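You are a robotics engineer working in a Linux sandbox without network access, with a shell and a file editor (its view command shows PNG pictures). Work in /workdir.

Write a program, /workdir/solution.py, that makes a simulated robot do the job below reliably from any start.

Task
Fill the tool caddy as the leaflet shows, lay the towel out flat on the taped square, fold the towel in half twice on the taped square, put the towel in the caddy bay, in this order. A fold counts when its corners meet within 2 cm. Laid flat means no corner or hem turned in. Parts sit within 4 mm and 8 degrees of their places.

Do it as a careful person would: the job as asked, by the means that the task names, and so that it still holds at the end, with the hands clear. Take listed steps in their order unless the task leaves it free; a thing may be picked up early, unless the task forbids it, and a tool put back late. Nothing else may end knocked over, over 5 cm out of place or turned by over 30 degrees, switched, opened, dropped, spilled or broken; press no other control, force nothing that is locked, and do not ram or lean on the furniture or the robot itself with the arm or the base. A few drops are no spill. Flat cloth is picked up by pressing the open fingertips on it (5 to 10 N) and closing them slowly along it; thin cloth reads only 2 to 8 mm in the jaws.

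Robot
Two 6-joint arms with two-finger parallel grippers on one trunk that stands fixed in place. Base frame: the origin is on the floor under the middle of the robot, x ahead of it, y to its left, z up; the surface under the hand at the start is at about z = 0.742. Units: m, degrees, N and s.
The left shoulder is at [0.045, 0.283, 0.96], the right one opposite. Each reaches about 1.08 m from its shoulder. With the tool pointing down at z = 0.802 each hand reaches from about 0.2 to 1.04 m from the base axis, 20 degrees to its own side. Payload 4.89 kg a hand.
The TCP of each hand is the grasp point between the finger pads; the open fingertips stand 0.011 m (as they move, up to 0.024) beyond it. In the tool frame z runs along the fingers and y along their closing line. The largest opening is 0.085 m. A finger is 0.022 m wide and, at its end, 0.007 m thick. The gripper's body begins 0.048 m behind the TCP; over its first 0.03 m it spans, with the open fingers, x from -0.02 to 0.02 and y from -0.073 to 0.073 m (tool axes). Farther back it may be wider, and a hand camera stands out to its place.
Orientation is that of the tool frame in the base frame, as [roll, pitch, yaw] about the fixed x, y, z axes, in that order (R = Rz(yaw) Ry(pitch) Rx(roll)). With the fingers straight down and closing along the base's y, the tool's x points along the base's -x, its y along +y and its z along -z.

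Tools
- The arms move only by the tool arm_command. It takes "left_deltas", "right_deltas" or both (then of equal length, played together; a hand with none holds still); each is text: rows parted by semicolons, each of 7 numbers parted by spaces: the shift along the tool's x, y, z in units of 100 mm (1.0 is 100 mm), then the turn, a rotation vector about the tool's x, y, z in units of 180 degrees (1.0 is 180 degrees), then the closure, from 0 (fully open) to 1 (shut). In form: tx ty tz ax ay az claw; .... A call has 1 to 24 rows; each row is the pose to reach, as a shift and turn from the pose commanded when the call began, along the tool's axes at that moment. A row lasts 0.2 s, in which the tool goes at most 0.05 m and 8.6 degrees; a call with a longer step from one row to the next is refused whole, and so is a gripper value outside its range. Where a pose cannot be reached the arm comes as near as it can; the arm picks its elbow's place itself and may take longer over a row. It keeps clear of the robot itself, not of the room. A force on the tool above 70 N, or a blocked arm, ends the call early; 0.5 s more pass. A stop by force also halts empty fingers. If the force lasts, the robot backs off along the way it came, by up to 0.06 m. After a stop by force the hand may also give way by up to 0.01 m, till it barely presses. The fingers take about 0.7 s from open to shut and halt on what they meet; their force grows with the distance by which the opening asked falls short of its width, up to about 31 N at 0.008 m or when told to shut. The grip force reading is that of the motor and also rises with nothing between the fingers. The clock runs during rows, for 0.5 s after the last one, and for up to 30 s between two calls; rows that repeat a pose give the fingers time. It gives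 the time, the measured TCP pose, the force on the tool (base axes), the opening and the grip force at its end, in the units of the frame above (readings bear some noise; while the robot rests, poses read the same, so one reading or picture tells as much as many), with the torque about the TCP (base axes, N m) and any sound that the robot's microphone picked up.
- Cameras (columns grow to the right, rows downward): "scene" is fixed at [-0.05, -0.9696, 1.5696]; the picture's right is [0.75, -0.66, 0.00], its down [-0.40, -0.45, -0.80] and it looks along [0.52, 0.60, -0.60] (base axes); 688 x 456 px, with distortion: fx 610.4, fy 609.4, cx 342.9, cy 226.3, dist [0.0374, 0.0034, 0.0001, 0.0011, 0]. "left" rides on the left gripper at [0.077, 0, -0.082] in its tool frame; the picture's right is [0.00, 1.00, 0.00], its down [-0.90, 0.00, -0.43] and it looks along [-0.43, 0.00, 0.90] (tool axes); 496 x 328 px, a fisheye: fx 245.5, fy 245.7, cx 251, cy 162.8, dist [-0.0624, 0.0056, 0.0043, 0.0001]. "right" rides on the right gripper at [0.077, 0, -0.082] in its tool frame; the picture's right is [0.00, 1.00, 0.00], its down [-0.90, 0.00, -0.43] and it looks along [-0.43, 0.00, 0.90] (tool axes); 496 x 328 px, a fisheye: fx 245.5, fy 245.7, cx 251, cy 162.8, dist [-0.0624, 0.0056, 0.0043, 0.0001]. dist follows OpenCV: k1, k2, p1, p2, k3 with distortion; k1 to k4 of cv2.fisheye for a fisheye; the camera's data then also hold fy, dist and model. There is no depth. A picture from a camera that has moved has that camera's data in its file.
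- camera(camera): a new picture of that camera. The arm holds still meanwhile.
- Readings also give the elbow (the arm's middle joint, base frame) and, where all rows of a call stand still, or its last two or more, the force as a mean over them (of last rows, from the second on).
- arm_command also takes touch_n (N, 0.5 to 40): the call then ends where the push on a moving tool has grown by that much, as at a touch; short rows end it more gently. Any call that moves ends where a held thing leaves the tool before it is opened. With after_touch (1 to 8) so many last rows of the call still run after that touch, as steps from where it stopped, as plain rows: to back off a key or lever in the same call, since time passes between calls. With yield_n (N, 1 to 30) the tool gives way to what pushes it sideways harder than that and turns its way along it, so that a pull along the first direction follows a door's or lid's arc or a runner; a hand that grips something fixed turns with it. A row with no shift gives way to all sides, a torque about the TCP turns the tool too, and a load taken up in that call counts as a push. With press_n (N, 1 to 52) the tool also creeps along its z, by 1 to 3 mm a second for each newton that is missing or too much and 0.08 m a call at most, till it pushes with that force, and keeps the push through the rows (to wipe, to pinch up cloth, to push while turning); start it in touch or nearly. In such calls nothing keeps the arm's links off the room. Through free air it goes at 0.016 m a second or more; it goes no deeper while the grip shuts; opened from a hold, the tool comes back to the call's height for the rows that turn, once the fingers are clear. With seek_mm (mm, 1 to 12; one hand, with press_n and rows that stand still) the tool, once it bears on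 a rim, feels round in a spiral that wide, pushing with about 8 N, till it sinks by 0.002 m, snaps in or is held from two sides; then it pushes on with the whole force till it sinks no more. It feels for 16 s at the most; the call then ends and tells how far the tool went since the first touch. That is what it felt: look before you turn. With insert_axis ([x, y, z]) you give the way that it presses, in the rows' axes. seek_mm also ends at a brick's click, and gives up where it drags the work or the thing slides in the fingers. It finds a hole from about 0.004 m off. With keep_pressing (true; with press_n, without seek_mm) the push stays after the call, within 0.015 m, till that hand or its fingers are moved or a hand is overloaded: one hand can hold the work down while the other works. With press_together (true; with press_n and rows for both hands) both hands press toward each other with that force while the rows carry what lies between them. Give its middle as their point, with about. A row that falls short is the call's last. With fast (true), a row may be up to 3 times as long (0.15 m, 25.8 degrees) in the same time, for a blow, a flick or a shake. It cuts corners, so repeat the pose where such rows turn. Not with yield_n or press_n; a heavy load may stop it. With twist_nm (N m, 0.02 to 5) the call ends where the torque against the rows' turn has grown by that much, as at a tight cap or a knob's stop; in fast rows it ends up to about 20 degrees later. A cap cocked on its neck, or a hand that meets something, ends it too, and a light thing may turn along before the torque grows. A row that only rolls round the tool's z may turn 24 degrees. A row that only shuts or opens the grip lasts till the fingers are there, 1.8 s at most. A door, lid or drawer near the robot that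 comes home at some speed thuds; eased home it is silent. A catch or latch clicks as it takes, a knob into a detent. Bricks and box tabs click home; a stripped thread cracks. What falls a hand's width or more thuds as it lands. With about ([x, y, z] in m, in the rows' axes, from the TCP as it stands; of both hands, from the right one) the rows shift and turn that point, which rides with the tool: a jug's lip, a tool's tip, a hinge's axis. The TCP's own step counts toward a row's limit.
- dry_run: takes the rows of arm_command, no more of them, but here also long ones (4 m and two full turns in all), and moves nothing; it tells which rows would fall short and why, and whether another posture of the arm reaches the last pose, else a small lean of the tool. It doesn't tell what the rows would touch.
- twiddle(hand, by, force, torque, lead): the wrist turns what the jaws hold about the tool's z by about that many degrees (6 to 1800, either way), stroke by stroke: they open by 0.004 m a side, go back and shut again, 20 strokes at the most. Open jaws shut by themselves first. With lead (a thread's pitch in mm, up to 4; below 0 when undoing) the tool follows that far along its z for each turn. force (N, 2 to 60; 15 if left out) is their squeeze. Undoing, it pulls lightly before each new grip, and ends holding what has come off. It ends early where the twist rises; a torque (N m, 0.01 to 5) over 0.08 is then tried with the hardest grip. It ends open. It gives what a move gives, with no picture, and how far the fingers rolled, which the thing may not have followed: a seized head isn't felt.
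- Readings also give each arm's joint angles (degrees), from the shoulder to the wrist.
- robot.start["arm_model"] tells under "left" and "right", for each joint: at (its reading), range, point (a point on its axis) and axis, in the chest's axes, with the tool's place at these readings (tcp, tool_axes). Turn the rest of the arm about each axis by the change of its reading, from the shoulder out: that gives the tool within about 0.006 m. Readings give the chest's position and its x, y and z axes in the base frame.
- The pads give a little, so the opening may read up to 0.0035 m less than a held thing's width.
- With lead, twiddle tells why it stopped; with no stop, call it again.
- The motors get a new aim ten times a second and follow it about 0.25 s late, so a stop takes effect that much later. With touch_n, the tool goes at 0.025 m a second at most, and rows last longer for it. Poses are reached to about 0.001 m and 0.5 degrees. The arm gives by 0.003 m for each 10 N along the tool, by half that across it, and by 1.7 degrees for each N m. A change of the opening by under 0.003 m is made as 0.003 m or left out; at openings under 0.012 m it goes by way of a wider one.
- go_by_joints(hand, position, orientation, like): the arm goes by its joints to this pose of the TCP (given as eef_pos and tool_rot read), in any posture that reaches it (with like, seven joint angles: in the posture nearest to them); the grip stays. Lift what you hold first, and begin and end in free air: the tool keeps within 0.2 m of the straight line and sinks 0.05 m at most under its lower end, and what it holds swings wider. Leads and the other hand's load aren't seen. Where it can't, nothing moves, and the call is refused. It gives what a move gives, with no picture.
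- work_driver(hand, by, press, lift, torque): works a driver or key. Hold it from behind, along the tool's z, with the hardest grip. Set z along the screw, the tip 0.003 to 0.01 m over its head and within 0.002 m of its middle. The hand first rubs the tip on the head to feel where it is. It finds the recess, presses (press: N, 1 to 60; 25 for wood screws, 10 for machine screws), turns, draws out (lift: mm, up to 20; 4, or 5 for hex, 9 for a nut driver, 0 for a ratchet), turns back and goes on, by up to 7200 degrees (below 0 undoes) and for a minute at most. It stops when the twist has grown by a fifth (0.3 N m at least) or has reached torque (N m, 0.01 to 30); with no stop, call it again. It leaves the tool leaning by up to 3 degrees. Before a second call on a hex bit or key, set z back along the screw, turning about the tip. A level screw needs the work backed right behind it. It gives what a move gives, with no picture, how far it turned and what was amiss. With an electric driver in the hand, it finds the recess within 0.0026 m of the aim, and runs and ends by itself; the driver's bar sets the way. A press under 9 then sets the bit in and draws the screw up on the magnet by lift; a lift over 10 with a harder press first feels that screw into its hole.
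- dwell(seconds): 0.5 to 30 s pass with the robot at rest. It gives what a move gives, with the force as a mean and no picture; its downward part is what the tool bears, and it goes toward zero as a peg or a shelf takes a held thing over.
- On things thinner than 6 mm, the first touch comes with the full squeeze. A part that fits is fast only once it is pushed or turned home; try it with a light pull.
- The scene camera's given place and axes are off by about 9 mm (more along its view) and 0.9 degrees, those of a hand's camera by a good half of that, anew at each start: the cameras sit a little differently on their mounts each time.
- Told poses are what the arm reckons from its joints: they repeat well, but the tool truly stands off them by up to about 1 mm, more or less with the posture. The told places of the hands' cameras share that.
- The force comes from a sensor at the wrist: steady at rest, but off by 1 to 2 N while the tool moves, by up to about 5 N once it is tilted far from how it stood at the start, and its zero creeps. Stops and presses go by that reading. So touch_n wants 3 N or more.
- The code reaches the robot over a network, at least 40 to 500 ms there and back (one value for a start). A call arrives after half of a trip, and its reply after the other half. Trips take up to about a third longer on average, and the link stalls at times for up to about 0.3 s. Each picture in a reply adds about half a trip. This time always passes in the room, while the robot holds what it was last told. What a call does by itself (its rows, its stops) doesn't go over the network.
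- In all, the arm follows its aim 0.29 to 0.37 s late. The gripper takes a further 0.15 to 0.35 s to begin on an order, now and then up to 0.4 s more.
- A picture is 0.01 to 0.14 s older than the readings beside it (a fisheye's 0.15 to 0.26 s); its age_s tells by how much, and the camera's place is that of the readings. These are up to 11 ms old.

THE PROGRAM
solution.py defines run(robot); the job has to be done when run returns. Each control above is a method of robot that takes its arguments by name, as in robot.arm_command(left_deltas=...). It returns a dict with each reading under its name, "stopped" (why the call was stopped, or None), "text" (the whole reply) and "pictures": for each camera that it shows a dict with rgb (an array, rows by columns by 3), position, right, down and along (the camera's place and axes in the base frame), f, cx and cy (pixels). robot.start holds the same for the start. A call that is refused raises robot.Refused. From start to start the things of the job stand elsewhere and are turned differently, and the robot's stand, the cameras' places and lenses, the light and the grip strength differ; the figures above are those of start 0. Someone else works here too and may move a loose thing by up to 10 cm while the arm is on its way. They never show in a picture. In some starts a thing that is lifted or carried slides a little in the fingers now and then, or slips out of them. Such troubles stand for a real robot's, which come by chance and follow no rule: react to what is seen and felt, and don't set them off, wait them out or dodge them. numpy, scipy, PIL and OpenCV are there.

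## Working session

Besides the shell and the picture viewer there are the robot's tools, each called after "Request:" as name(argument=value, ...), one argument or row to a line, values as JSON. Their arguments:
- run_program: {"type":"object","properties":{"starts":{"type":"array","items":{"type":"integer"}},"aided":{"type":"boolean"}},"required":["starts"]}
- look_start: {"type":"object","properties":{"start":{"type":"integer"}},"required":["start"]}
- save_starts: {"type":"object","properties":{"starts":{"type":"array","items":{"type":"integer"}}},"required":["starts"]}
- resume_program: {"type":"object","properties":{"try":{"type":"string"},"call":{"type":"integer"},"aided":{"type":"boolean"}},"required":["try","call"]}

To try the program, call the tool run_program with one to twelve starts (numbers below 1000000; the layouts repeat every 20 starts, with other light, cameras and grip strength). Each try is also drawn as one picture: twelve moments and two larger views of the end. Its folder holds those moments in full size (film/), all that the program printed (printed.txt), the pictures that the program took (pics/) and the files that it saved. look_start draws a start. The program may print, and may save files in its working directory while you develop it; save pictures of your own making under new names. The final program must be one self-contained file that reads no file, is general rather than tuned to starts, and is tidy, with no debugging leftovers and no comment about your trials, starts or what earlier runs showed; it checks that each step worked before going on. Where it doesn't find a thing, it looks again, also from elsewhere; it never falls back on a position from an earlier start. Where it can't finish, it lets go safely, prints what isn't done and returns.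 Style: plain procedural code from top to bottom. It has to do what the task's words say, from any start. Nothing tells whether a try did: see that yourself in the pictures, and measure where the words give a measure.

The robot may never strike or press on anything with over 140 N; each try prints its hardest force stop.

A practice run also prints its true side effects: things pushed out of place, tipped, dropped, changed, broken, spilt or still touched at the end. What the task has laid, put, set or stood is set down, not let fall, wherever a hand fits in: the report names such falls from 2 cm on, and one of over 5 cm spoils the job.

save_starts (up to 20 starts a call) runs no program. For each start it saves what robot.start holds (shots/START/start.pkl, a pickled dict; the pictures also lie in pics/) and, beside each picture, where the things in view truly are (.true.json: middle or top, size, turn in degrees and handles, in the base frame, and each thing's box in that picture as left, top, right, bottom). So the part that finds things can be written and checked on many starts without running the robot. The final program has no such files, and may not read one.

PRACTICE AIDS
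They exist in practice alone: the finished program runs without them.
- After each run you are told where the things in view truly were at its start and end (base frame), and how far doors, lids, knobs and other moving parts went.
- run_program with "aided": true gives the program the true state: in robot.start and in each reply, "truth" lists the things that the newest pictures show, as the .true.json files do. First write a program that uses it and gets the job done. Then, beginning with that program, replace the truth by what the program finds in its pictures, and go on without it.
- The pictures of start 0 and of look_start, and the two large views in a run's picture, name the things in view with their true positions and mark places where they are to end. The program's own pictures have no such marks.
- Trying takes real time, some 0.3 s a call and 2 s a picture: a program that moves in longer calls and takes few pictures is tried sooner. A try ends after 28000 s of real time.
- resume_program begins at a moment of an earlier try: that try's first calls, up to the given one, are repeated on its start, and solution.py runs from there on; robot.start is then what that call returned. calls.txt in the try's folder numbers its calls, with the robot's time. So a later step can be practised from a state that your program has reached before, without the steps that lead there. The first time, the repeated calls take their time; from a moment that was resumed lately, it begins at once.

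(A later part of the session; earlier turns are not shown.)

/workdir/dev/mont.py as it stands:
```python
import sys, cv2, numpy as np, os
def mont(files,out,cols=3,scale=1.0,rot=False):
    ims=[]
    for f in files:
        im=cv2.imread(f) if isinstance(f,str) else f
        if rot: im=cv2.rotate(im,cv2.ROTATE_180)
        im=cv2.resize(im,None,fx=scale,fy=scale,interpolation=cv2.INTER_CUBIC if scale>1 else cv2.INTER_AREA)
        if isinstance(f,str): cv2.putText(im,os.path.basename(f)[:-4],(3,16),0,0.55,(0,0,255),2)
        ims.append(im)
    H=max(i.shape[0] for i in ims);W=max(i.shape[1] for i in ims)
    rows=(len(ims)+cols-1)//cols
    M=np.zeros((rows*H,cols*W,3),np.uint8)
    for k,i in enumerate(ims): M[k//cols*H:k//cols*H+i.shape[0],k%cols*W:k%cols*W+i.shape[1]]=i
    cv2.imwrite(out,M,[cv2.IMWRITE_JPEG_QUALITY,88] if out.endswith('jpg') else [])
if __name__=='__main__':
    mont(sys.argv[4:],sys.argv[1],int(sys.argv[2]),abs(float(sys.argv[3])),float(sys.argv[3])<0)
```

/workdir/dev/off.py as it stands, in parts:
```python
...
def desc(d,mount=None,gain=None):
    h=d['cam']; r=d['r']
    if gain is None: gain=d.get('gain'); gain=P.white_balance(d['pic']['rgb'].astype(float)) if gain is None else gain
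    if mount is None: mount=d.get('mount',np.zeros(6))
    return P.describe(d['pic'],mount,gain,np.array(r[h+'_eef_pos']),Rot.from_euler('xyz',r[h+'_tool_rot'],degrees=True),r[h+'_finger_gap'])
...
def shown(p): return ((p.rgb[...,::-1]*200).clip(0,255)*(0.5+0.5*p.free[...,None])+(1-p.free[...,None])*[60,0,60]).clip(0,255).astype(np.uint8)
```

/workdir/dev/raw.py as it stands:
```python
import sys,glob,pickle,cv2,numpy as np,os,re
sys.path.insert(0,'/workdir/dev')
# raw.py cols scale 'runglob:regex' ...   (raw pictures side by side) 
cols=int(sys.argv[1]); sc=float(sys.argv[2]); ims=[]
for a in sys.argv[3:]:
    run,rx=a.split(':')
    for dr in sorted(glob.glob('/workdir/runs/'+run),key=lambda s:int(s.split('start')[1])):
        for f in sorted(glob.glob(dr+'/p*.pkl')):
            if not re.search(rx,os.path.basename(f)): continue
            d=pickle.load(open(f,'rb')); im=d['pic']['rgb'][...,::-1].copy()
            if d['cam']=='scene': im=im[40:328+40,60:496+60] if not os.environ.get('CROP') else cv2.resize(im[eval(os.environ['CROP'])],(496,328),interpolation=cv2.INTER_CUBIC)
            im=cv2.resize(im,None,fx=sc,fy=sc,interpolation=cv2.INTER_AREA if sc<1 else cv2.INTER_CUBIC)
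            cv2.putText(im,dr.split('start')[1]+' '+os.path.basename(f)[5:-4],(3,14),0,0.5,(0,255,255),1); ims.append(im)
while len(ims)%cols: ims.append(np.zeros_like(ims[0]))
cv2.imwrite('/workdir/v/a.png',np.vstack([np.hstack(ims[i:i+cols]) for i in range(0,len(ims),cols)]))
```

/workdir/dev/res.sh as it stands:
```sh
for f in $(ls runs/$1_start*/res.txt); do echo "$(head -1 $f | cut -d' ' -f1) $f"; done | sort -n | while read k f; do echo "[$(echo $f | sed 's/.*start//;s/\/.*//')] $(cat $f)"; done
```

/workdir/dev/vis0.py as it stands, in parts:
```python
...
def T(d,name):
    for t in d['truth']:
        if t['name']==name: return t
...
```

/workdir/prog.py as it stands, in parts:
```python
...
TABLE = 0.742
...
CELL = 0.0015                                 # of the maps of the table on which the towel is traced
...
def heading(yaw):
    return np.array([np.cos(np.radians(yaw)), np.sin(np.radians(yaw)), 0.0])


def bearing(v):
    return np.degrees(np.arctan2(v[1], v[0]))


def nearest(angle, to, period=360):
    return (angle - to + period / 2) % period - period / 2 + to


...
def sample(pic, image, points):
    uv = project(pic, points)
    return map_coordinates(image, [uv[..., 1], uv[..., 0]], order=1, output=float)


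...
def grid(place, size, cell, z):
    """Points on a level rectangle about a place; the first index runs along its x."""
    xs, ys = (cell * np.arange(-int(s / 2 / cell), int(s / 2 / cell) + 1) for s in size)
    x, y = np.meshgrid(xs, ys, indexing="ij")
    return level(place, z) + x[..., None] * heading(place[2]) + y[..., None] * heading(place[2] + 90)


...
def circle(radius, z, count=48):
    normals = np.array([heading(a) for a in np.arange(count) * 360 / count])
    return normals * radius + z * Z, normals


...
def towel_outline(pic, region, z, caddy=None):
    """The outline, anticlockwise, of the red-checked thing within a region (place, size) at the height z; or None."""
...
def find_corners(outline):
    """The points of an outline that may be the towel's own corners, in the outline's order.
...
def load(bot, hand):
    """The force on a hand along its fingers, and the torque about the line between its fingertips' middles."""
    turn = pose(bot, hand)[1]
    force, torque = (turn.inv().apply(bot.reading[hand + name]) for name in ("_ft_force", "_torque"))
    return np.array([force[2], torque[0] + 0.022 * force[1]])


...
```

```bash
cd /workdir; cat dev/off.py; cat dev/ed.py; ls runs/040_start224; bash dev/res.sh 040 | cut -c1-170 | head -70
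```

```text
import sys; sys.path.insert(0,'/workdir'); sys.path.insert(0,'/workdir/dev')
import prog as P, numpy as np, cv2, time, glob, pickle
from vis0 import load,T,N,top,virt
from mont import mont
from scipy.spatial.transform import Rotation as Rot
def desc(d,mount=None,gain=None):
    h=d['cam']; r=d['r']
    if gain is None: gain=d.get('gain'); gain=P.white_balance(d['pic']['rgb'].astype(float)) if gain is None else gain
    if mount is None: mount=d.get('mount',np.zeros(6))
    return P.describe(d['pic'],mount,gain,np.array(r[h+'_eef_pos']),Rot.from_euler('xyz',r[h+'_tool_rot'],degrees=True),r[h+'_finger_gap'])
def true_caddy(d):
    t=T(d,'tool caddy'); a=t['yaw']+90; return np.r_[(np.array(t['centre'])+0.115*P.heading(a))[:2],a]
def true_tray(d):
    t=T(d,'white drying tray'); return np.r_[t['centre'][:2],t['yaw']+90]
def err(a,b): return None if a is None else '[%.1f %.1f %.1f]'%(1000*(a[0]-b[0]),1000*(a[1]-b[1]),P.nearest(a[2]-b[2],0) if len(a)>2 and len(b)>2 else 0)
def classes(p):
    im=p.white[...,None]*[220,220,220]+p.blue[...,None]*[255,0,0]+p.green[...,None]*[0,160,0]+p.yellow[...,None]*[0,255,255]+p.red[...,None]*[0,0,255]
    return (im.clip(0,255)*(0.4+0.6*p.free[...,None])).astype(np.uint8)
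def shown(p): return ((p.rgb[...,::-1]*200).clip(0,255)*(0.5+0.5*p.free[...,None])+(1-p.free[...,None])*[60,0,60]).clip(0,255).astype(np.uint8)
"""tiny editing helpers: from ed import *; rep(a,b); between(a,b,new); save()"""
S={'s':open('/workdir/prog.py').read()}
def rep(a,b):
    assert a in S['s'],a
    S['s']=S['s'].replace(a,b)
def between(a,b,new):
    s=S['s']; i=s.index(a); j=s.index(b,i+1) if b else len(s); S['s']=s[:i]+new+s[j:]
def save():
    compile(S['s'],'prog.py','exec'); open('/workdir/prog.py','w').write(S['s'])
calls.txt
film
film.png
log.txt
p001_right_job.pkl
p002_left_calibrate_left.pkl
p003_left_calibrate_left.pkl
p004_left_calibrate_left.pkl
p005_left_calibrate_left.pkl
p006_left_calibrate_left.pkl
p007_left_heap.pkl
p008_left_find_towel.pkl
p009_left_flat.pkl
p010_left_back1.pkl
p011_right_back1.pkl
p012_left_near1.pkl
p013_right_near1.pkl
p014_left_once.pkl
p015_left_there2.pkl
p016_scene_there2.pkl
p017_left_twice.pkl
p018_left_find_towel.pkl
pics
printed.txt
prog_used.py
res.txt
solution.py
[235] 0 far 0.05
lay 01:289 12:349 23:294 03:349 z[1,1,1,2] open 0.98 top 10 [-6,-3,1]
  grab [40,25]
  back1  0[3,-159,2] 1[-31,122,1] 2[-216,144,138] 3[-217,-144,142] l[-225,112,139] r[-226,-112,140]
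  near1  0[27,-156,2] 1[-18,132,1] 2[-97,116,49] 3[-62,-168,53] l[-102,84,50] r[-74,-137,50]
  ONCE [-4,0,2] [-12,1,2] 01:292 12:4 23:290 03:12 z[2,1,3,4] open 0.51 top 13 free moved [1,0,2]
  grab 1 [47]
  there2 0[13,84,1] 1[-37,73,14] 2[-44,78,38] 3[12,73,5] 
  twice  0[9,-5,2] 1[-40,-15,24] 2[5,-5,14] 3[7,-15,4] 
  SPREAD 54 top 0.775
[231] 1 near 0.065
lay 01:291 12:352 23:293 03:351 z[1,1,1,3] open 0.98 top 10 [0,-6,2]
  grab [29,32]
  back1  0[-227,145,140] 1[-220,-145,139] 2[12,-150,11] 3[5,142,12] l[-226,-111,140] r[-225,110,142]
  near1  0[-72,139,48] 1[-55,-149,48] 2[14,-150,10] 3[4,141,12] l[-64,-116,50] r[-70,104,49]
  ONCE [-15,-1,-7] [-7,-2,-3] 01:289 12:16 23:290 03:8 z[6,4,11,9] open 0.51 top 17 free moved [2,0,10]
  grab 1 [65]
  there2 0[-3,-79,8] 1[-50,-70,37] 2[-64,-57,41] 3[-2,-87,9] 
  twice  0[-1,10,6] 1[9,18,25] 2[0,8,23] 3[1,3,7] 
  SPREAD 24 top 0.779
[226] 2 far 0.08
lay 01:290 12:354 23:286 03:348 z[1,1,1,2] open 0.97 top 11 [-12,5,1]
  grab [40,29]
  back1  0[12,-156,1] 1[13,136,1] 2[-225,146,137] 3[-212,-141,148] l[-224,108,140] r[-226,-107,141]
  near1  0[14,-156,1] 1[11,136,1] 2[-65,136,46] 3[-51,-152,57] l[-62,97,49] r[-63,-117,50]
  ONCE [-13,-4,2] [-24,-2,4] 01:293 12:13 23:291 03:24 z[1,1,3,5] open 0.51 top 18 free moved [2,0,1]
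  grab 1 [67]
  there2 0[-3,88,1] 1[-64,73,11] 2[-43,76,34] 3[0,69,4] 
  twice  0[-10,-3,1] 1[-4,-10,4] 2[2,-35,16] 3[-7,-21,2] 
  SPREAD 37 top 0.773
[224] 3 far None
lay 01:287 12:354 23:292 03:348 z[1,1,1,2] open 0.98 top 10 [3,-5,1]
  grab [29,36]
  back1  0[11,-160,1] 1[-23,123,1] 2[-214,144,140] 3[-218,-144,140] l[-225,112,141] r[-224,-110,140]
  near1  0[36,-157,1] 1[-8,131,1] 2[-86,115,49] 3[-58,-172,51] l[-94,82,50] r[-68,-139,49]
  ONCE [-1,0,3] [-17,0,3] 01:291 12:3 23:291 03:17 z[1,1,4,4] open 0.51 top 14 free moved [4,0,1]
  grab -1 [88,39]
  there2 0[-49,-74,19] 1[-13,-87,1] 2[-12,-88,3] 3[-55,-68,25] 
  twice  0[-50,12,17] 1[-12,2,1] 2[-11,1,3] 3[-58,16,17] 
  SPREAD 51 top 0.767
[237] 4 near 0.05
lay 01:290 12:347 23:294 03:347 z[1,1,2,2] open 0.98 top 11 [-12,-11,2]
  grab [29,29]
  back1  0[-228,141,141] 1[-216,-145,138] 2[9,-152,13] 3[-5,141,14] l[-225,-110,139] r[-226,108,142]
  near1  0[-81,135,49] 1[-58,-153,49] 2[16,-151,13] 3[-8,140,14] l[-67,-119,50] r[-77,101,49]
  ONCE [-21,0,-8] [-6,-4,-1] 01:288 12:22 23:291 03:7 z[8,5,13,9] open 0.51 top 17 free moved [3,0,11]
  grab 1 [53]
  there2 0[-5,-82,5] 1[-34,-61,36] 2[-39,-58,29] 3[-4,-90,4] 
  twice  0[-2,5,3] 1[6,31,19] 2[3,15,10] 3[-1,0,1] 
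  SPREAD 36 top 0.78
[222] 5 far 0.065
lay 01:284 12:350 23:294 03:355 z[2,12,1,1] open 0.98 top 12 [-8,-18,4]
  grab [48,41]
  back1  0[1,-153,1] 1[-23,109,1] 2[-217,146,138] 3[-216,-144,138] l[-224,113,140] r[-224,-112,139]
  near1  0[13,-153,1] 1[-43,105,1] 2[-90,117,48] 3[-65,-170,48] l[-96,83,49] r[-75,-139,50]
  ONCE [9,10,4] [-24,-11,19] 01:264 12:14 23:288 03:32 z[1,1,5,20] open 0.52 top 27 free moved [-2,-2,1]
[233] 6 far 0.08
lay 01:288 12:351 23:292 03:351 z[1,1,1,2] open 0.98 top 11 [-13,-2,1]
  grab [27,27]
  back1  0[7,-156,1] 1[12,135,1] 2[-217,143,139] 3[-218,-145,139] l[-226,111,141] r[-225,-111,140]
  near1  0[10,-156,1] 1[11,135,1] 2[-54,133,48] 3[-61,-154,49] l[-63,101,50] r[-68,-120,50]
  ONCE [-6,-4,2] [-23,-3,3] 01:291 12:7 23:291 03:23 z[1,1,3,4] open 0.51 top 15 free moved [0,0,1]
  grab 1 [27]
  there2 0[-3,87,1] 1[-57,50,42] 2[-43,73,47] 3[0,67,4] 
  twice  0[-8,-3,1] 1[-11,-22,36] 2[3,-7,14] 3[-5,-19,2] 
  SPREAD 39 top 0.778
[229] 7 near None
lay 01:291 12:351 23:293 03:351 z[1,1,1,1] open 0.98 top 9 [-5,2,1]
  grab [29,24]
  back1  0[-226,146,140] 1[-217,-143,139] 2[14,-149,10] 3[4,145,13] l[-225,-109,140] r[-226,111,141]
```

```bash
cd /workdir; cat > dev/o1.py <<'E'
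from off import *
from prog import *
import re
def sight(pic,expected,inward,way):
    o=towel_outline(pic,((*expected[:2],way),(0.17,0.17)),TABLE+0.001)
    if o is None: return None
    cs=[c for c in find_corners(o) if abs(nearest(c.inward-inward,0))<25 and np.linalg.norm((c.tip-expected)[:2])<0.06]
    return max(cs,key=lambda c:c.score) if cs else None
rng=np.random.default_rng(0)
for f in sorted(glob.glob('/workdir/runs/040*/p*_back1.pkl')+glob.glob('/workdir/runs/040*/p*_near1.pkl')):
    d=pickle.load(open(f,'rb')); h=d['cam']; pic=desc(d)
    t=T(d,'towel')
    if t is None: print(f,'no truth'); continue
    K=np.array(t['own_corners']); tcp=np.array(d['r'][h+'_eef_pos']); a=np.array(d['r']['left_eef_pos'])-d['r']['right_eef_pos']
    low=np.argsort(K[:,2])[:2]; k=min(K[low],key=lambda p:np.linalg.norm((p-tcp)[:2]))
    m=(np.array(d['r']['left_eef_pos'])+d['r']['right_eef_pos'])/2
    way=bearing(K[low].mean(axis=0)-m); line=bearing(a)+(180 if h=='left' else 0)
    way=nearest(bearing(a)+90,way,180); inward=bearing(heading(way+180)+heading(line))
    c=sight(pic,k+np.r_[rng.normal(0,0.012,2),0],inward,way)
    e=None if c is None else c.tip-k
    print(f[14:26],f.split('_',2)[2][:-4].split('/')[-1],'z%d'%(1000*(k[2]-TABLE)),None if c is None else 'along %.1f in %.1f score %.2f blunt %.1f'%(1000*e@heading(way),1000*e@heading(line),c.score,1000*c.blunt))
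E
cd dev; python3 o1.py; cd ..; python3 dev/raw.py 4 0.8 '040_start22[49]:(back1|near1)'
```

```text
040_start222 left_back1 z1 None
040_start222 right_back1 z1 None
040_start222 left_near1 z1 None
040_start222 right_near1 z1 None
040_start224 left_back1 z1 None
040_start224 right_back1 z1 None
040_start224 left_near1 z1 None
040_start224 right_near1 z1 None
040_start226 left_back1 z1 None
040_start226 right_back1 z1 None
040_start226 left_near1 z1 None
040_start226 right_near1 z1 None
040_start229 left_back1 z10 None
040_start229 right_back1 z13 None
040_start229 left_near1 z9 None
040_start229 right_near1 z14 None
040_start231 left_back1 z11 None
040_start231 right_back1 z12 None
040_start231 left_near1 z10 None
040_start231 right_near1 z12 None
040_start233 left_back1 z1 None
040_start233 right_back1 z1 None
040_start233 left_near1 z1 None
040_start233 right_near1 z1 None
040_start235 left_back1 z1 None
040_start235 right_back1 z2 None
040_start235 left_near1 z1 None
040_start235 right_near1 z2 None
040_start237 left_back1 z13 None
040_start237 right_back1 z14 None
040_start237 left_near1 z13 None
040_start237 right_near1 z14 None
```

View /workdir/v/a.png

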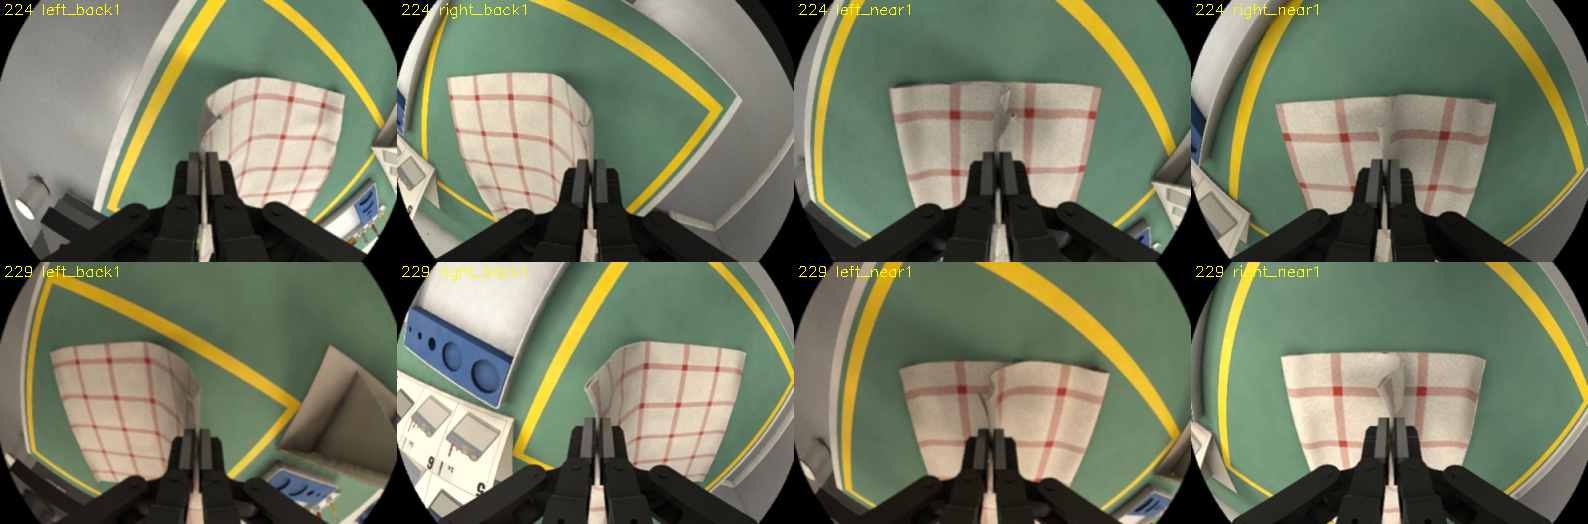

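```bash
cd /workdir/dev; cat > o2.py <<'E'
from off import *
from prog import *
f=glob.glob('/workdir/runs/040_start224/p*left_near1.pkl')[0]
d=pickle.load(open(f,'rb')); pic=desc(d); K=np.array(T(d,'towel')['own_corners']); print(K, d['r']['left_eef_pos'],d['r']['right_eef_pos'])
o=towel_outline(pic,((*K[1,:2],-60),(0.17,0.17)),TABLE+0.001)
print(None if o is None else o.shape)
for c in find_corners(o): print(c)
E
python3 o2.py
```

```text
[[ 0.505 -0.026  0.743]
 [ 0.733  0.156  0.743]
 [ 0.68   0.216  0.791]
 [ 0.446  0.048  0.793]] [0.6482, 0.2059, 0.8158] [0.4696, 0.073, 0.8153]
NoneTraceback (most recent call last):
  File "/workdir/dev/o2.py", line 7, in <module>
    for c in find_corners(o): print(c)
             ~~~~~~~~~~~~^^^
  File "/workdir/prog.py", line 700, in find_corners
    before, after = (np.roll(outline, k, axis=0) - outline for k in (16, -16))
    ^^^^^^^^^^^^^
  File "/workdir/prog.py", line 700, in <genexpr>
    before, after = (np.roll(outline, k, axis=0) - outline for k in (16, -16))
                     ~~~~~~~^^^^^^^^^^^^^^^^^^^^
    axis = normalize_axis_tuple(axis, a.ndim, allow_duplicate=True)
    axis = tuple(normalize_axis_index(ax, ndim, argname) for ax in axis)
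    axis = tuple(normalize_axis_index(ax, ndim, argname) for ax in axis)
                 ~~~~~~~~~~~~~~~~~~~~^^^^^^^^^^^^^^^^^^^
numpy.exceptions.AxisError: axis 0 is out of bounds for array of dimension 0
```

```bash
cd /workdir/dev; sed -i 's/(0.17,0.17)/(0.5,0.5)/' o1.py; python3 o1.py
```

```text
040_start222 left_back1 z1 None
040_start222 right_back1 z1 along -6.4 in -2.1 score 0.56 blunt 5.0
040_start222 left_near1 z1 None
040_start222 right_near1 z1 None
040_start224 left_back1 z1 along 27.9 in -5.6 score 0.56 blunt 1.8
040_start224 right_back1 z1 along 12.4 in -4.9 score 0.74 blunt 2.6
040_start224 left_near1 z1 along -2.4 in -0.8 score 0.91 blunt 1.6
040_start224 right_near1 z1 along 10.8 in 0.5 score 0.73 blunt 1.6
040_start226 left_back1 z1 along 1.8 in -0.0 score 0.67 blunt 0.7
040_start226 right_back1 z1 along 10.4 in 3.0 score 0.74 blunt 2.6
040_start226 left_near1 z1 along 0.1 in -0.0 score 0.75 blunt 0.8
040_start226 right_near1 z1 None
040_start229 left_back1 z10 along 6.7 in 3.4 score 0.70 blunt 1.2
040_start229 right_back1 z13 along 14.4 in 2.3 score 0.83 blunt 2.4
040_start229 left_near1 z9 None
040_start229 right_near1 z14 None
040_start231 left_back1 z11 along 5.8 in 3.2 score 0.68 blunt 2.1
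040_start231 right_back1 z12 along 0.3 in 6.3 score 0.67 blunt 2.9
040_start231 left_near1 z10 None
040_start231 right_near1 z12 None
040_start233 left_back1 z1 along -0.5 in -1.9 score 0.62 blunt 1.2
040_start233 right_back1 z1 along 13.5 in 1.7 score 0.73 blunt 2.8
040_start233 left_near1 z1 along 0.5 in 0.4 score 0.79 blunt 0.7
040_start233 right_near1 z1 along 6.4 in 3.1 score 0.93 blunt 1.0
040_start235 left_back1 z1 along 26.3 in 0.3 score 0.60 blunt 1.7
040_start235 right_back1 z2 along 6.2 in -0.9 score 0.65 blunt 2.0
040_start235 left_near1 z1 along 0.1 in 0.8 score 0.75 blunt 0.4
040_start235 right_near1 z2 along 2.5 in -1.6 score 0.74 blunt 1.1
040_start237 left_back1 z13 along 9.8 in 2.1 score 0.74 blunt 2.6
040_start237 right_back1 z14 along 20.3 in 2.9 score 0.59 blunt 1.7
040_start237 left_near1 z13 None
040_start237 right_near1 z14 None
```

```bash
cd /workdir/dev; cat > o2.py <<'E'
from off import *
from prog import *
ims=[]
for pat in ('224/p*left_back1','235/p*left_back1','229/p*left_near1','226/p*right_near1','222/p*left_near1','237/p*left_near1'):
    f=glob.glob('/workdir/runs/040_start%s.pkl'%pat)[0]
    d=pickle.load(open(f,'rb')); pic=desc(d); K=np.array(T(d,'towel')['own_corners']); tcp=np.array(d['r'][d['cam']+'_eef_pos'])
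    low=np.argsort(K[:,2])[:2]; k=min(K[low],key=lambda p:np.linalg.norm((p-tcp)[:2]))
    g=grid((*k[:2],0),(0.3,0.3),0.001,TABLE+0.001)
    im=np.dstack([sample(pic,shown(pic)[...,c].astype(float),g) for c in range(3)]).astype(np.uint8).copy()
    px=lambda p:(int((p[1]-k[1])*1000+150),int((p[0]-k[0])*1000+150))
    o=towel_outline(pic,((*k[:2],0),(0.5,0.5)),TABLE+0.001)
    if o is not None:
        for p in o: cv2.circle(im,px(p),0,(255,0,0),-1)
        for c in find_corners(o): cv2.circle(im,px(c.tip),4,(0,255,255),1)
    cv2.circle(im,px(k),2,(0,0,255),-1); ims.append(im)
cv2.imwrite('/workdir/v/a.png',np.vstack([np.hstack(ims[:3]),np.hstack(ims[3:])]))
E
python3 o2.py
```

```text
(no output)
```

View /workdir/v/a.png

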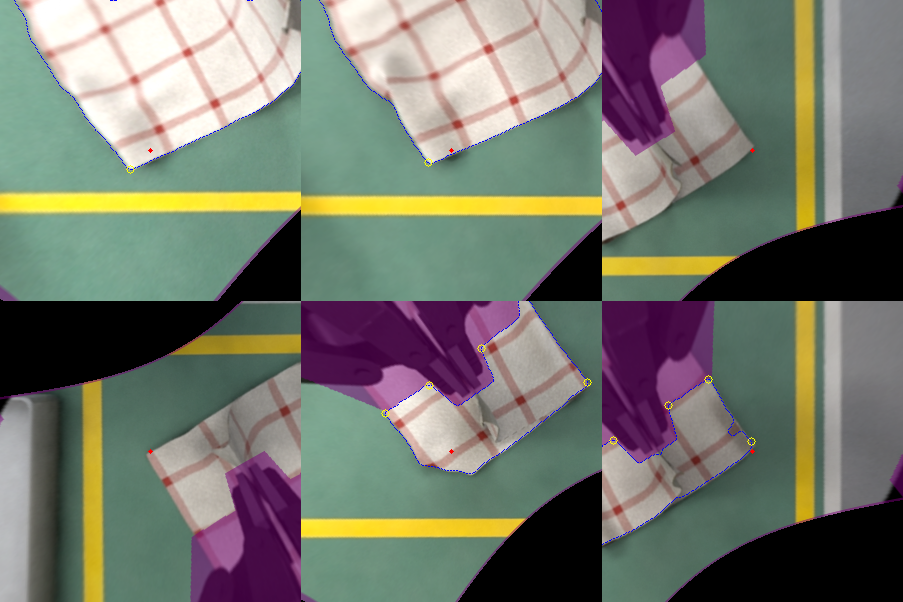

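```bash
cd /workdir/dev; cat > o3.py <<'E'
from off import *
from prog import *
import re,collections
A=collections.defaultdict(list)
for f in sorted(glob.glob('/workdir/runs/0[34][039]*/p*_left_*.pkl')+glob.glob('/workdir/runs/040*/p*_right_*.pkl'))[::3]:
    d=pickle.load(open(f,'rb')); t=T(d,'towel')
    if t is None or 'gain' not in d: continue
    pic=desc(d); K=np.array(t['own_corners']); c=np.array(t['centre']) if 'centre' in t else K.mean(axis=0)
    ground=grid((*c[:2],0),(0.7,0.7),CELL,TABLE)
    cloth=sample(pic,(pic.white+pic.red)*pic.free,ground)>0.5
    n,l=cv2.connectedComponents(cv2.morphologyEx(cloth.astype(np.uint8),cv2.MORPH_OPEN,np.ones((3,3))))
    red=np.bincount(l.ravel(),sample(pic,pic.red,ground).ravel(),n)[1:]*CELL**2; ar=np.bincount(l.ravel(),minlength=n)[1:]*CELL**2
    for i in np.flatnonzero(ar>0.003):
        pts=ground[l==i+1]; near=np.linalg.norm(pts[:,:2]-K.mean(axis=0)[:2],axis=1)
        tw=near.min()<0.07 or np.linalg.norm(pts[:,None,:2]-K[None,:,:2],axis=2).min()<0.01
        A[(re.sub(r'\d','',d['tag']),bool(tw))].append((red[i]*1e4,red[i]/ar[i]*100,ar[i]))
for k,v in sorted(A.items()):
    v=np.array(v); print(k,len(v),'red',np.round(np.percentile(v[:,0],[0,50,100]),2),'pct',np.round(np.percentile(v[:,1],[0,50,100]),2),'area',np.round(np.percentile(v[:,2],[0,50,100]),3))
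E
python3 o3.py
```

```text
('back', False) 25 red [0. 0. 0.] pct [0. 0. 0.] area [0.004 0.012 0.066]
('back', True) 9 red [2.11 3.79 4.34] pct [0.45 0.84 1.27] area [0.032 0.047 0.051]
('calibrate_left', False) 85 red [0. 0. 0.] pct [0. 0. 0.] area [0.003 0.019 0.085]
('calibrate_left', True) 25 red [1.63 3.44 5.67] pct [0.41 0.97 1.56] area [0.03  0.036 0.05 ]
('find_towel', False) 25 red [0. 0. 0.] pct [0. 0. 0.] area [0.003 0.026 0.044]
('find_towel', True) 9 red [2.06 3.68 8.87] pct [0.76 1.11 1.72] area [0.027 0.036 0.052]
('flat', False) 26 red [0. 0. 0.] pct [0. 0. 0.] area [0.003 0.015 0.067]
('flat', True) 9 red [ 8.01 12.3  15.36] pct [0.75 1.19 1.46] area [0.087 0.105 0.107]
('heap', False) 13 red [0. 0. 0.] pct [0. 0. 0.] area [0.004 0.024 0.045]
('heap', True) 6 red [2.99 4.21 5.3 ] pct [0.31 1.12 1.6 ] area [0.033 0.038 0.097]
('near', False) 14 red [0. 0. 0.] pct [0. 0. 0.] area [0.003 0.019 0.049]
('near', True) 6 red [1.7  2.7  3.14] pct [1.02 1.73 1.99] area [0.014 0.016 0.018]
('once', False) 16 red [0. 0. 0.] pct [0. 0. 0.] area [0.007 0.026 0.066]
('once', True) 7 red [6.19 7.28 9.75] pct [1.12 1.43 1.88] area [0.05  0.052 0.055]
('there', False) 10 red [0. 0. 0.] pct [0. 0. 0.] area [0.004 0.017 0.054]
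('there', True) 6 red [0.63 0.94 2.08] pct [0.46 1.01 2.24] area [0.005 0.013 0.017]
('twice', False) 11 red [0. 0. 0.] pct [0. 0. 0.] area [0.006 0.024 0.05 ]
('twice', True) 4 red [2.19 2.93 5.98] pct [0.87 1.13 1.47] area [0.025 0.026 0.041]
```

```bash
cd /workdir; grep -l "left the tool\|leaves the tool" runs/0[1-4]*/log.txt | tr '\n' ' '; echo; grep -h "left the tool" runs/0[23][0-9]*/log.txt | cut -c1-260 | head -20; ls runs/040_start224/; cat runs/040_start224/printed.txt | head; tail -3 runs/040_start224/calls.txt | cut -c1-200; python3 - <<'E'
import json,glob
for s in range(20):
    f=glob.glob('/workdir/shots/%d/pics/*scene*.true.json'%s) or glob.glob('/workdir/shots/%d/*scene*.true.json'%s)
    if not f: print(s,'none'); continue
    t=json.load(open(f[0])); t=t if isinstance(t,list) else t.get('things') or list(t.values())[0]
    g=lambda n:[x for x in t if x['name'].startswith(n)][0]
    c=lambda x:[round(v,2) for v in (x.get('centre') or x.get('top'))[:2]]
    try: print(s,'sq',c(g('taped')),'caddy',c(g('tool caddy')),round(g('tool caddy')['yaw']+90),'leaf',c(g('leaflet')) if any(x['name'].startswith('leaflet') for x in t) else [ (x['name'],c(x)) for x in t if 'leaf' in x['name']])
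    except Exception as e: print(s,e)
E
```

```text
runs/010_start121/log.txt runs/010_start181/log.txt runs/010_start61/log.txt runs/011_start101/log.txt runs/011_start221/log.txt runs/011_start81/log.txt runs/013_start61/log.txt runs/014_start101/log.txt runs/014_start121/log.txt runs/014_start161/log.txt runs/014_start181/log.txt runs/014_start21/log.txt runs/014_start221/log.txt runs/014_start41/log.txt runs/014_start81/log.txt runs/016_start30/log.txt runs/017_start42/log.txt runs/017_start44/log.txt runs/017_start45/log.txt runs/017_start50/log.txt runs/017_start51/log.txt runs/023_start61/log.txt runs/024_start68/log.txt runs/024_start85/log.txt runs/026_start117/log.txt runs/026_start118/log.txt runs/027_start134/log.txt runs/031_start147/log.txt runs/031_start154/log.txt runs/031_start158/log.txt runs/031_start159/log.txt 
 30  118.2  282 up                 l [0.6104,0.4101,0.7982] F[0.4,-0.3,-0.4] gap 0.0499 g0 | r [0.5926,0.1977,0.7959] F[-0.3,0.2,0.3] gap 0.0504 g0  ['stopped in row 1 (right hand): the held thing left the tool; the commanded pose is now the measured one']
 39   80.5  340 hangfold           l [0.6078,0.3,0.835] F[-0.8,-0.9,-0.4] gap 0.0019 g23 | r [0.6077,0.0844,0.8343] F[0.4,1.1,0.2] gap 0.0000 g26  ['stopped in row 4 (right hand): the held thing left the tool; the commanded pose is now the measured one']
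 39   82.7  315 hangfold           l [0.6401,0.2973,0.8179] F[0.2,-0.1,-0.3] gap 0.0000 g20 | r [0.6394,0.1187,0.8175] F[-0.2,0.3,0.1] gap 0.0000 g21  ['stopped in row 3 (left hand): the held thing left the tool; the commanded pose is now the measured one']
 42   84.0  295 fold               l [0.6766,0.3956,0.8422] F[0.0,0.1,-0.4] gap 0.0024 g24 | r [0.6805,0.1665,0.8409] F[1.0,-0.3,0.5] gap 0.0000 g19  ['stopped in row 4 (right hand): the held thing left the tool; the commanded pose is now the measured one']
 78  153.3  562 job                l [0.5658,0.2017,0.7979] F[-0.2,0.6,0.1] gap 0.0000 g0  ['stopped in row 3 (left hand): the held thing left the tool; the commanded pose is now the measured one']
 29   44.2  140 spread             l [0.5392,0.3185,1.1251] F[-0.9,-0.6,-0.4] gap 0.0000 g11 | r [0.5391,0.0997,1.1252] F[0.3,0.0,-1.2] gap 0.0024 g38  ['stopped in row 10 (left hand): the held thing left the tool; the commanded pose is now the measured one']
 27   43.0  116 spread             l [0.597,0.1555,0.8323] F[-0.3,0.4,-0.3] gap 0.0017 g45 | r [0.6616,0.0062,0.8336] F[-0.2,-0.1,0.0] gap 0.0000 g36  ['stopped in row 3 (right hand): the held thing left the tool; the commanded pose is now the measured one']
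 27   40.3  105 spread             l [0.5241,0.3948,1.1255] F[-0.1,-0.2,-0.4] gap 0.0000 g23 | r [0.5245,0.0847,1.1255] F[0.3,0.2,-0.1] gap 0.0016 g31 {'touch_n': 3.5} ['stopped in row 10 (left hand): the held thing left the tool; the commanded pose is now the
 45   74.7  185 under              l [0.5526,0.4518,0.8841] F[-0.9,0.2,-0.3] gap 0.0021 g23 | r [0.5541,0.2026,0.8822] F[0.1,-0.4,-0.1] gap 0.0000 g14  ['stopped in row 4 (right hand): the held thing left the tool; the commanded pose is now the measured one']
 45   86.5  193 under              l [0.5633,0.3928,0.9118] F[-0.1,-0.3,-0.6] gap 0.0024 g21 | r [0.5574,0.1729,0.9106] F[-0.1,0.6,-0.3] gap 0.0000 g16  ['stopped in row 5 (right hand): the held thing left the tool; the commanded pose is now the measured one']
calls.txt
film
film.png
log.txt
p001_right_job.pkl
p002_left_calibrate_left.pkl
p003_left_calibrate_left.pkl
p004_left_calibrate_left.pkl
p005_left_calibrate_left.pkl
p006_left_calibrate_left.pkl
p007_left_heap.pkl
p008_left_find_towel.pkl
p009_left_flat.pkl
p010_left_back1.pkl
p011_right_back1.pkl
p012_left_near1.pkl
p013_right_near1.pkl
p014_left_once.pkl
p015_left_there2.pkl
p016_scene_there2.pkl
p017_left_twice.pkl
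p018_left_find_towel.pkl
pics
printed.txt
prog_used.py
res.txt
solution.py
85 141.6 s camera
86 142.8 s arm_command
87 142.9 s camera
0 sq [0.65, 0.16] caddy [0.57, -0.23] -3 leaf [('grinding kit leaflet', [0.89, -0.36])]
1 sq [0.65, 0.31] caddy [0.62, -0.08] -3 leaf [('grinding kit leaflet', [0.92, -0.19])]
2 sq [0.5, 0.26] caddy [0.45, -0.07] -71 leaf [('grinding kit leaflet', [0.76, -0.2])]
3 sq [0.55, 0.26] caddy [0.52, -0.1] 268 leaf [('grinding kit leaflet', [0.82, -0.13])]
4 sq [0.55, 0.16] caddy [0.49, -0.21] -13 leaf [('grinding kit leaflet', [0.81, -0.23])]
5 sq [0.65, 0.21] caddy [0.59, -0.18] -4 leaf [('grinding kit leaflet', [0.92, -0.29])]
6 sq [0.65, 0.26] caddy [0.63, -0.12] -2 leaf [('grinding kit leaflet', [0.91, -0.25])]
7 sq [0.65, 0.11] caddy [0.61, -0.26] -10 leaf []
8 sq [0.6, 0.21] caddy [0.52, -0.17] 3 leaf [('grinding kit leaflet', [0.86, -0.2])]
9 sq [0.55, 0.21] caddy [0.52, -0.19] 0 leaf [('grinding kit leaflet', [0.83, -0.22])]
10 sq [0.7, 0.11] caddy [0.63, -0.28] -4 leaf [('grinding kit leaflet', [0.97, -0.34])]
11 sq [0.6, 0.26] caddy [0.52, -0.13] -1 leaf [('grinding kit leaflet', [0.86, -0.23])]
12 sq [0.5, 0.26] caddy [0.46, -0.13] -4 leaf [('grinding kit leaflet', [0.77, -0.22])]
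13 sq [0.55, 0.11] caddy [0.47, -0.27] 7 leaf [('grinding kit leaflet', [0.8, -0.35])]
14 sq [0.65, 0.21] caddy [0.59, -0.17] 3 leaf [('grinding kit leaflet', [0.92, -0.26])]
15 sq [0.55, 0.31] caddy [0.48, -0.07] 0 leaf [('grinding kit leaflet', [0.8, -0.07])]
16 sq [0.6, 0.16] caddy [0.56, -0.24] -2 leaf [('grinding kit leaflet', [0.88, -0.25])]
17 sq [0.7, 0.26] caddy [0.66, -0.13] 4 leaf [('grinding kit leaflet', [1.0, -0.18])]
18 sq [0.65, 0.31] caddy [0.6, -0.08] 1 leaf [('grinding kit leaflet', [0.93, -0.08])]
19 sq [0.65, 0.26] caddy [0.56, -0.14] 0 leaf []
```

```bash
cd /workdir; for f in runs/010*/res.txt runs/011*/res.txt; do echo "== $f"; tail -n 3 $f | cut -c1-200; done 2>/dev/null | head -90; grep -n "def carry" -A28 dev/exp011.py | cut -c1-220
```

```text
== runs/010_start1/res.txt
 f2 0.0033 0-1:[-9,-16,7] 2-1:[25,7,2] 3-1:[65,5,4] pen 0.22 top 28
 lift 01:76 12:31 23:35 03:80 02:57 13:43 open 0.10 top 197 0.0063
 bay 0-1:[-72,-7,0] 2-1:[-47,27,3] 3-1:[-1,8,11] pen 0.20 top 40
== runs/010_start101/res.txt
 f2 0.0069 1-0:[10,-25,5] 2-0:[6,-26,0] 3-0:[0,1,2] pen 0.28 top 19
 lift 01:29 12:16 23:31 03:15 02:30 13:22 open 0.09 top 199 0.0064
 bay 1-0:[9,-37,8] 2-0:[17,-36,1] 3-0:[3,-1,13] pen 0.24 top 38
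== runs/010_start121/res.txt
 f2 0.0032 1-0:[78,88,5] 2-0:[79,59,18] 3-0:[49,-3,4] pen 0.21 top 33
 lift 01:117 12:31 23:69 03:50 02:99 13:95 open 0.21 top 33 0.0
 bay 1-0:[78,88,5] 2-0:[78,59,17] 3-0:[50,-3,4] pen 0.21 top 33
== runs/010_start141/res.txt
 f2 0.0059 0-1:[-7,-6,29] 2-1:[-4,0,6] 3-1:[11,2,3] pen 0.26 top 30
 lift 01:40 12:19 23:6 03:27 02:24 13:20 open 0.09 top 215 0.0053
 bay 0-1:[-22,-11,22] 2-1:[0,3,2] 3-1:[4,-6,3] pen 0.25 top 36
== runs/010_start161/res.txt
 f2 0.0033 1-0:[9,70,11] 2-0:[69,58,21] 3-0:[41,7,4] pen 0.22 top 31
 lift 01:71 12:63 23:61 03:41 02:93 13:71 open 0.23 top 34 0.0003
 bay 1-0:[11,70,12] 2-0:[72,56,21] 3-0:[41,6,4] pen 0.23 top 34
== runs/010_start181/res.txt
 f2 0.0052 0-1:[25,-88,8] 2-1:[44,4,3] 3-1:[60,-64,29] pen 0.22 top 50
 lift 01:13 12:45 23:12 03:49 02:39 13:56 open 0.22 top 31 0.0
 bay 0-1:[7,-2,11] 2-1:[45,3,3] 3-1:[56,6,7] pen 0.22 top 31
== runs/010_start201/res.txt
 f2 0.0051 1-0:[16,80,19] 2-0:[33,-13,33] 3-0:[21,15,11] pen 0.20 top 35
 lift 01:82 12:95 23:36 03:27 02:46 13:65 open 0.20 top 35 0.0
 bay 1-0:[11,80,18] 2-0:[32,-12,32] 3-0:[20,15,11] pen 0.20 top 35
== runs/010_start21/res.txt
 f2 0.004 0-1:[28,-113,22] 2-1:[5,8,3] 3-1:[49,-70,24] pen 0.20 top 36
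 lift 01:119 12:9 23:92 03:47 02:125 13:89 open 0.20 top 36 0.0
 bay 0-1:[34,-112,23] 2-1:[5,8,3] 3-1:[53,-68,23] pen 0.20 top 36
== runs/010_start221/res.txt
 f2 0.0049 1-0:[14,10,30] 2-0:[35,-11,21] 3-0:[44,-16,15] pen 0.22 top 34
 lift 01:76 12:103 23:15 03:91 02:93 13:108 open 0.11 top 195 0.0018
 bay 1-0:[-72,-32,11] 2-0:[-116,95,-6] 3-0:[-106,72,2] pen 0.14 top 63
== runs/010_start41/res.txt
 f2 0.0036 0-1:[-11,-59,7] 2-1:[-15,-14,2] 3-1:[56,9,33] pen 0.24 top 39
 lift 01:54 12:18 23:62 03:76 02:43 13:49 open 0.12 top 236 0.006
 bay 0-1:[-57,-6,0] 2-1:[-50,37,0] 3-1:[31,53,2] pen 0.24 top 38
== runs/010_start61/res.txt
 f2 0.0036 1-0:[107,65,5] 2-0:[101,39,12] 3-0:[57,-4,5] pen 0.20 top 42
 lift 01:125 12:27 23:62 03:56 02:108 13:86 open 0.20 top 41 0.0
 bay 1-0:[110,61,6] 2-0:[102,35,12] 3-0:[56,-7,5] pen 0.20 top 41
== runs/010_start81/res.txt
 f2 0.0099 0-1:[100,-114,16] 2-1:[57,23,4] 3-1:[104,-33,43] pen 0.24 top 51
 lift 01:89 12:59 23:52 03:142 02:112 13:91 open 0.12 top 243 0.0069
 bay 0-1:[23,-60,17] 2-1:[15,34,2] 3-1:[28,78,0] pen 0.16 top 60
== runs/011_start1/res.txt
 f2 0.0045 1-0:[19,11,31] 2-0:[8,7,17] 3-0:[25,25,15] pen 0.26 top 32
 lift 01:52 12:18 23:37 03:41 02:42 13:28 open 0.09 top 198 0.0045
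 bay 1-0:[29,-4,9] 2-0:[22,-15,0] 3-0:[8,7,20] pen 0.25 top 43
== runs/011_start101/res.txt
 f2 0.0052 0-1:[-3,3,9] 2-1:[-27,6,0] 3-1:[-20,9,5] pen 0.28 top 20
 lift 01:221 12:37 23:106 03:214 02:229 13:71 open 0.21 top 214 0.0088
 bay 0-1:[15,-11,20] 2-1:[-8,32,4] 3-1:[75,-47,2] pen 0.28 top 45
== runs/011_start121/res.txt
 f2 0.0035 1-0:[20,-1,25] 2-0:[15,-22,5] 3-0:[9,7,12] pen 0.26 top 35
 lift 01:40 12:36 23:29 03:18 02:39 13:22 open 0.08 top 225 0.0028
 bay 1-0:[-7,19,11] 2-0:[-1,-18,0] 3-0:[-13,6,7] pen 0.25 top 47
== runs/011_start141/res.txt
 f2 0.0055 0-1:[13,24,0] 2-1:[-1,6,5] 3-1:[27,13,1] pen 0.26 top 25
 lift 01:59 12:28 23:34 03:31 02:35 13:43 open 0.12 top 198 0.0059
 bay 0-1:[-52,37,0] 2-1:[-23,18,0] 3-1:[-3,45,0] pen 0.21 top 46
== runs/011_start161/res.txt
 f2 0.0036 1-0:[2,-3,8] 2-0:[6,-24,0] 3-0:[-5,5,5] pen 0.28 top 28
 lift 01:60 12:70 23:19 03:7 02:16 13:54 open 0.10 top 210 0.0069
 bay 1-0:[-13,-2,9] 2-0:[4,-20,0] 3-0:[-10,4,2] pen 0.26 top 30
== runs/011_start181/res.txt
 f2 0.0076 1-0:[-2,7,15] 2-0:[17,-18,0] 3-0:[-11,17,15] pen 0.26 top 38
 lift 01:86 12:108 23:78 03:32 02:101 13:84 open 0.12 top 197 0.0108
 bay 1-0:[-17,5,0] 2-0:[123,95,0] 3-0:[76,121,0] pen 0.19 top 56
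== runs/011_start201/res.txt
 f2 0.0031 0-1:[0,30,9] 2-1:[-14,1,2] 3-1:[-12,28,0] pen 0.29 top 24
 lift 01:50 12:14 23:30 03:35 02:37 13:41 open 0.07 top 241 0.0031
 bay 0-1:[13,39,12] 2-1:[0,12,1] 3-1:[33,16,0] pen 0.27 top 30
== runs/011_start21/res.txt
 f2 0.0048 1-0:[7,1,19] 2-0:[-10,1,8] 3-0:[-12,10,5] pen 0.26 top 27
 lift 01:62 12:46 23:5 03:24 02:24 13:49 open 0.10 top 205 0.0035
 bay 1-0:[-13,-19,21] 2-0:[-22,11,0] 3-0:[-14,23,9] pen 0.24 top 42
== runs/011_start221/res.txt
5 (0.037, 0.007, 5, 0.02, 0.033, 0.012, 0, 5, -1, 0.038, 0.085, 0.015, 5, 'near', 0.05)
miss (0.0024, 0.0)
== runs/011_start41/res.txt
 f2 0.0041 1-0:[9,-24,13] 2-0:[7,-29,3] 3-0:[6,4,16] pen 0.29 top 21
 lift 01:69 12:69 23:61 03:20 02:78 13:70 open 0.10 top 248 0.0043
 bay 1-0:[74,53,7] 2-0:[12,-42,0] 3-0:[23,-1,2] pen 0.27 top 43
== runs/011_start61/res.txt
 f2 0.0048 0-1:[-3,-6,13] 2-1:[-13,1,0] 3-1:[-10,3,4] pen 0.26 top 27
 lift 01:57 12:28 23:16 03:21 02:36 13:36 open 0.09 top 198 0.0053
```

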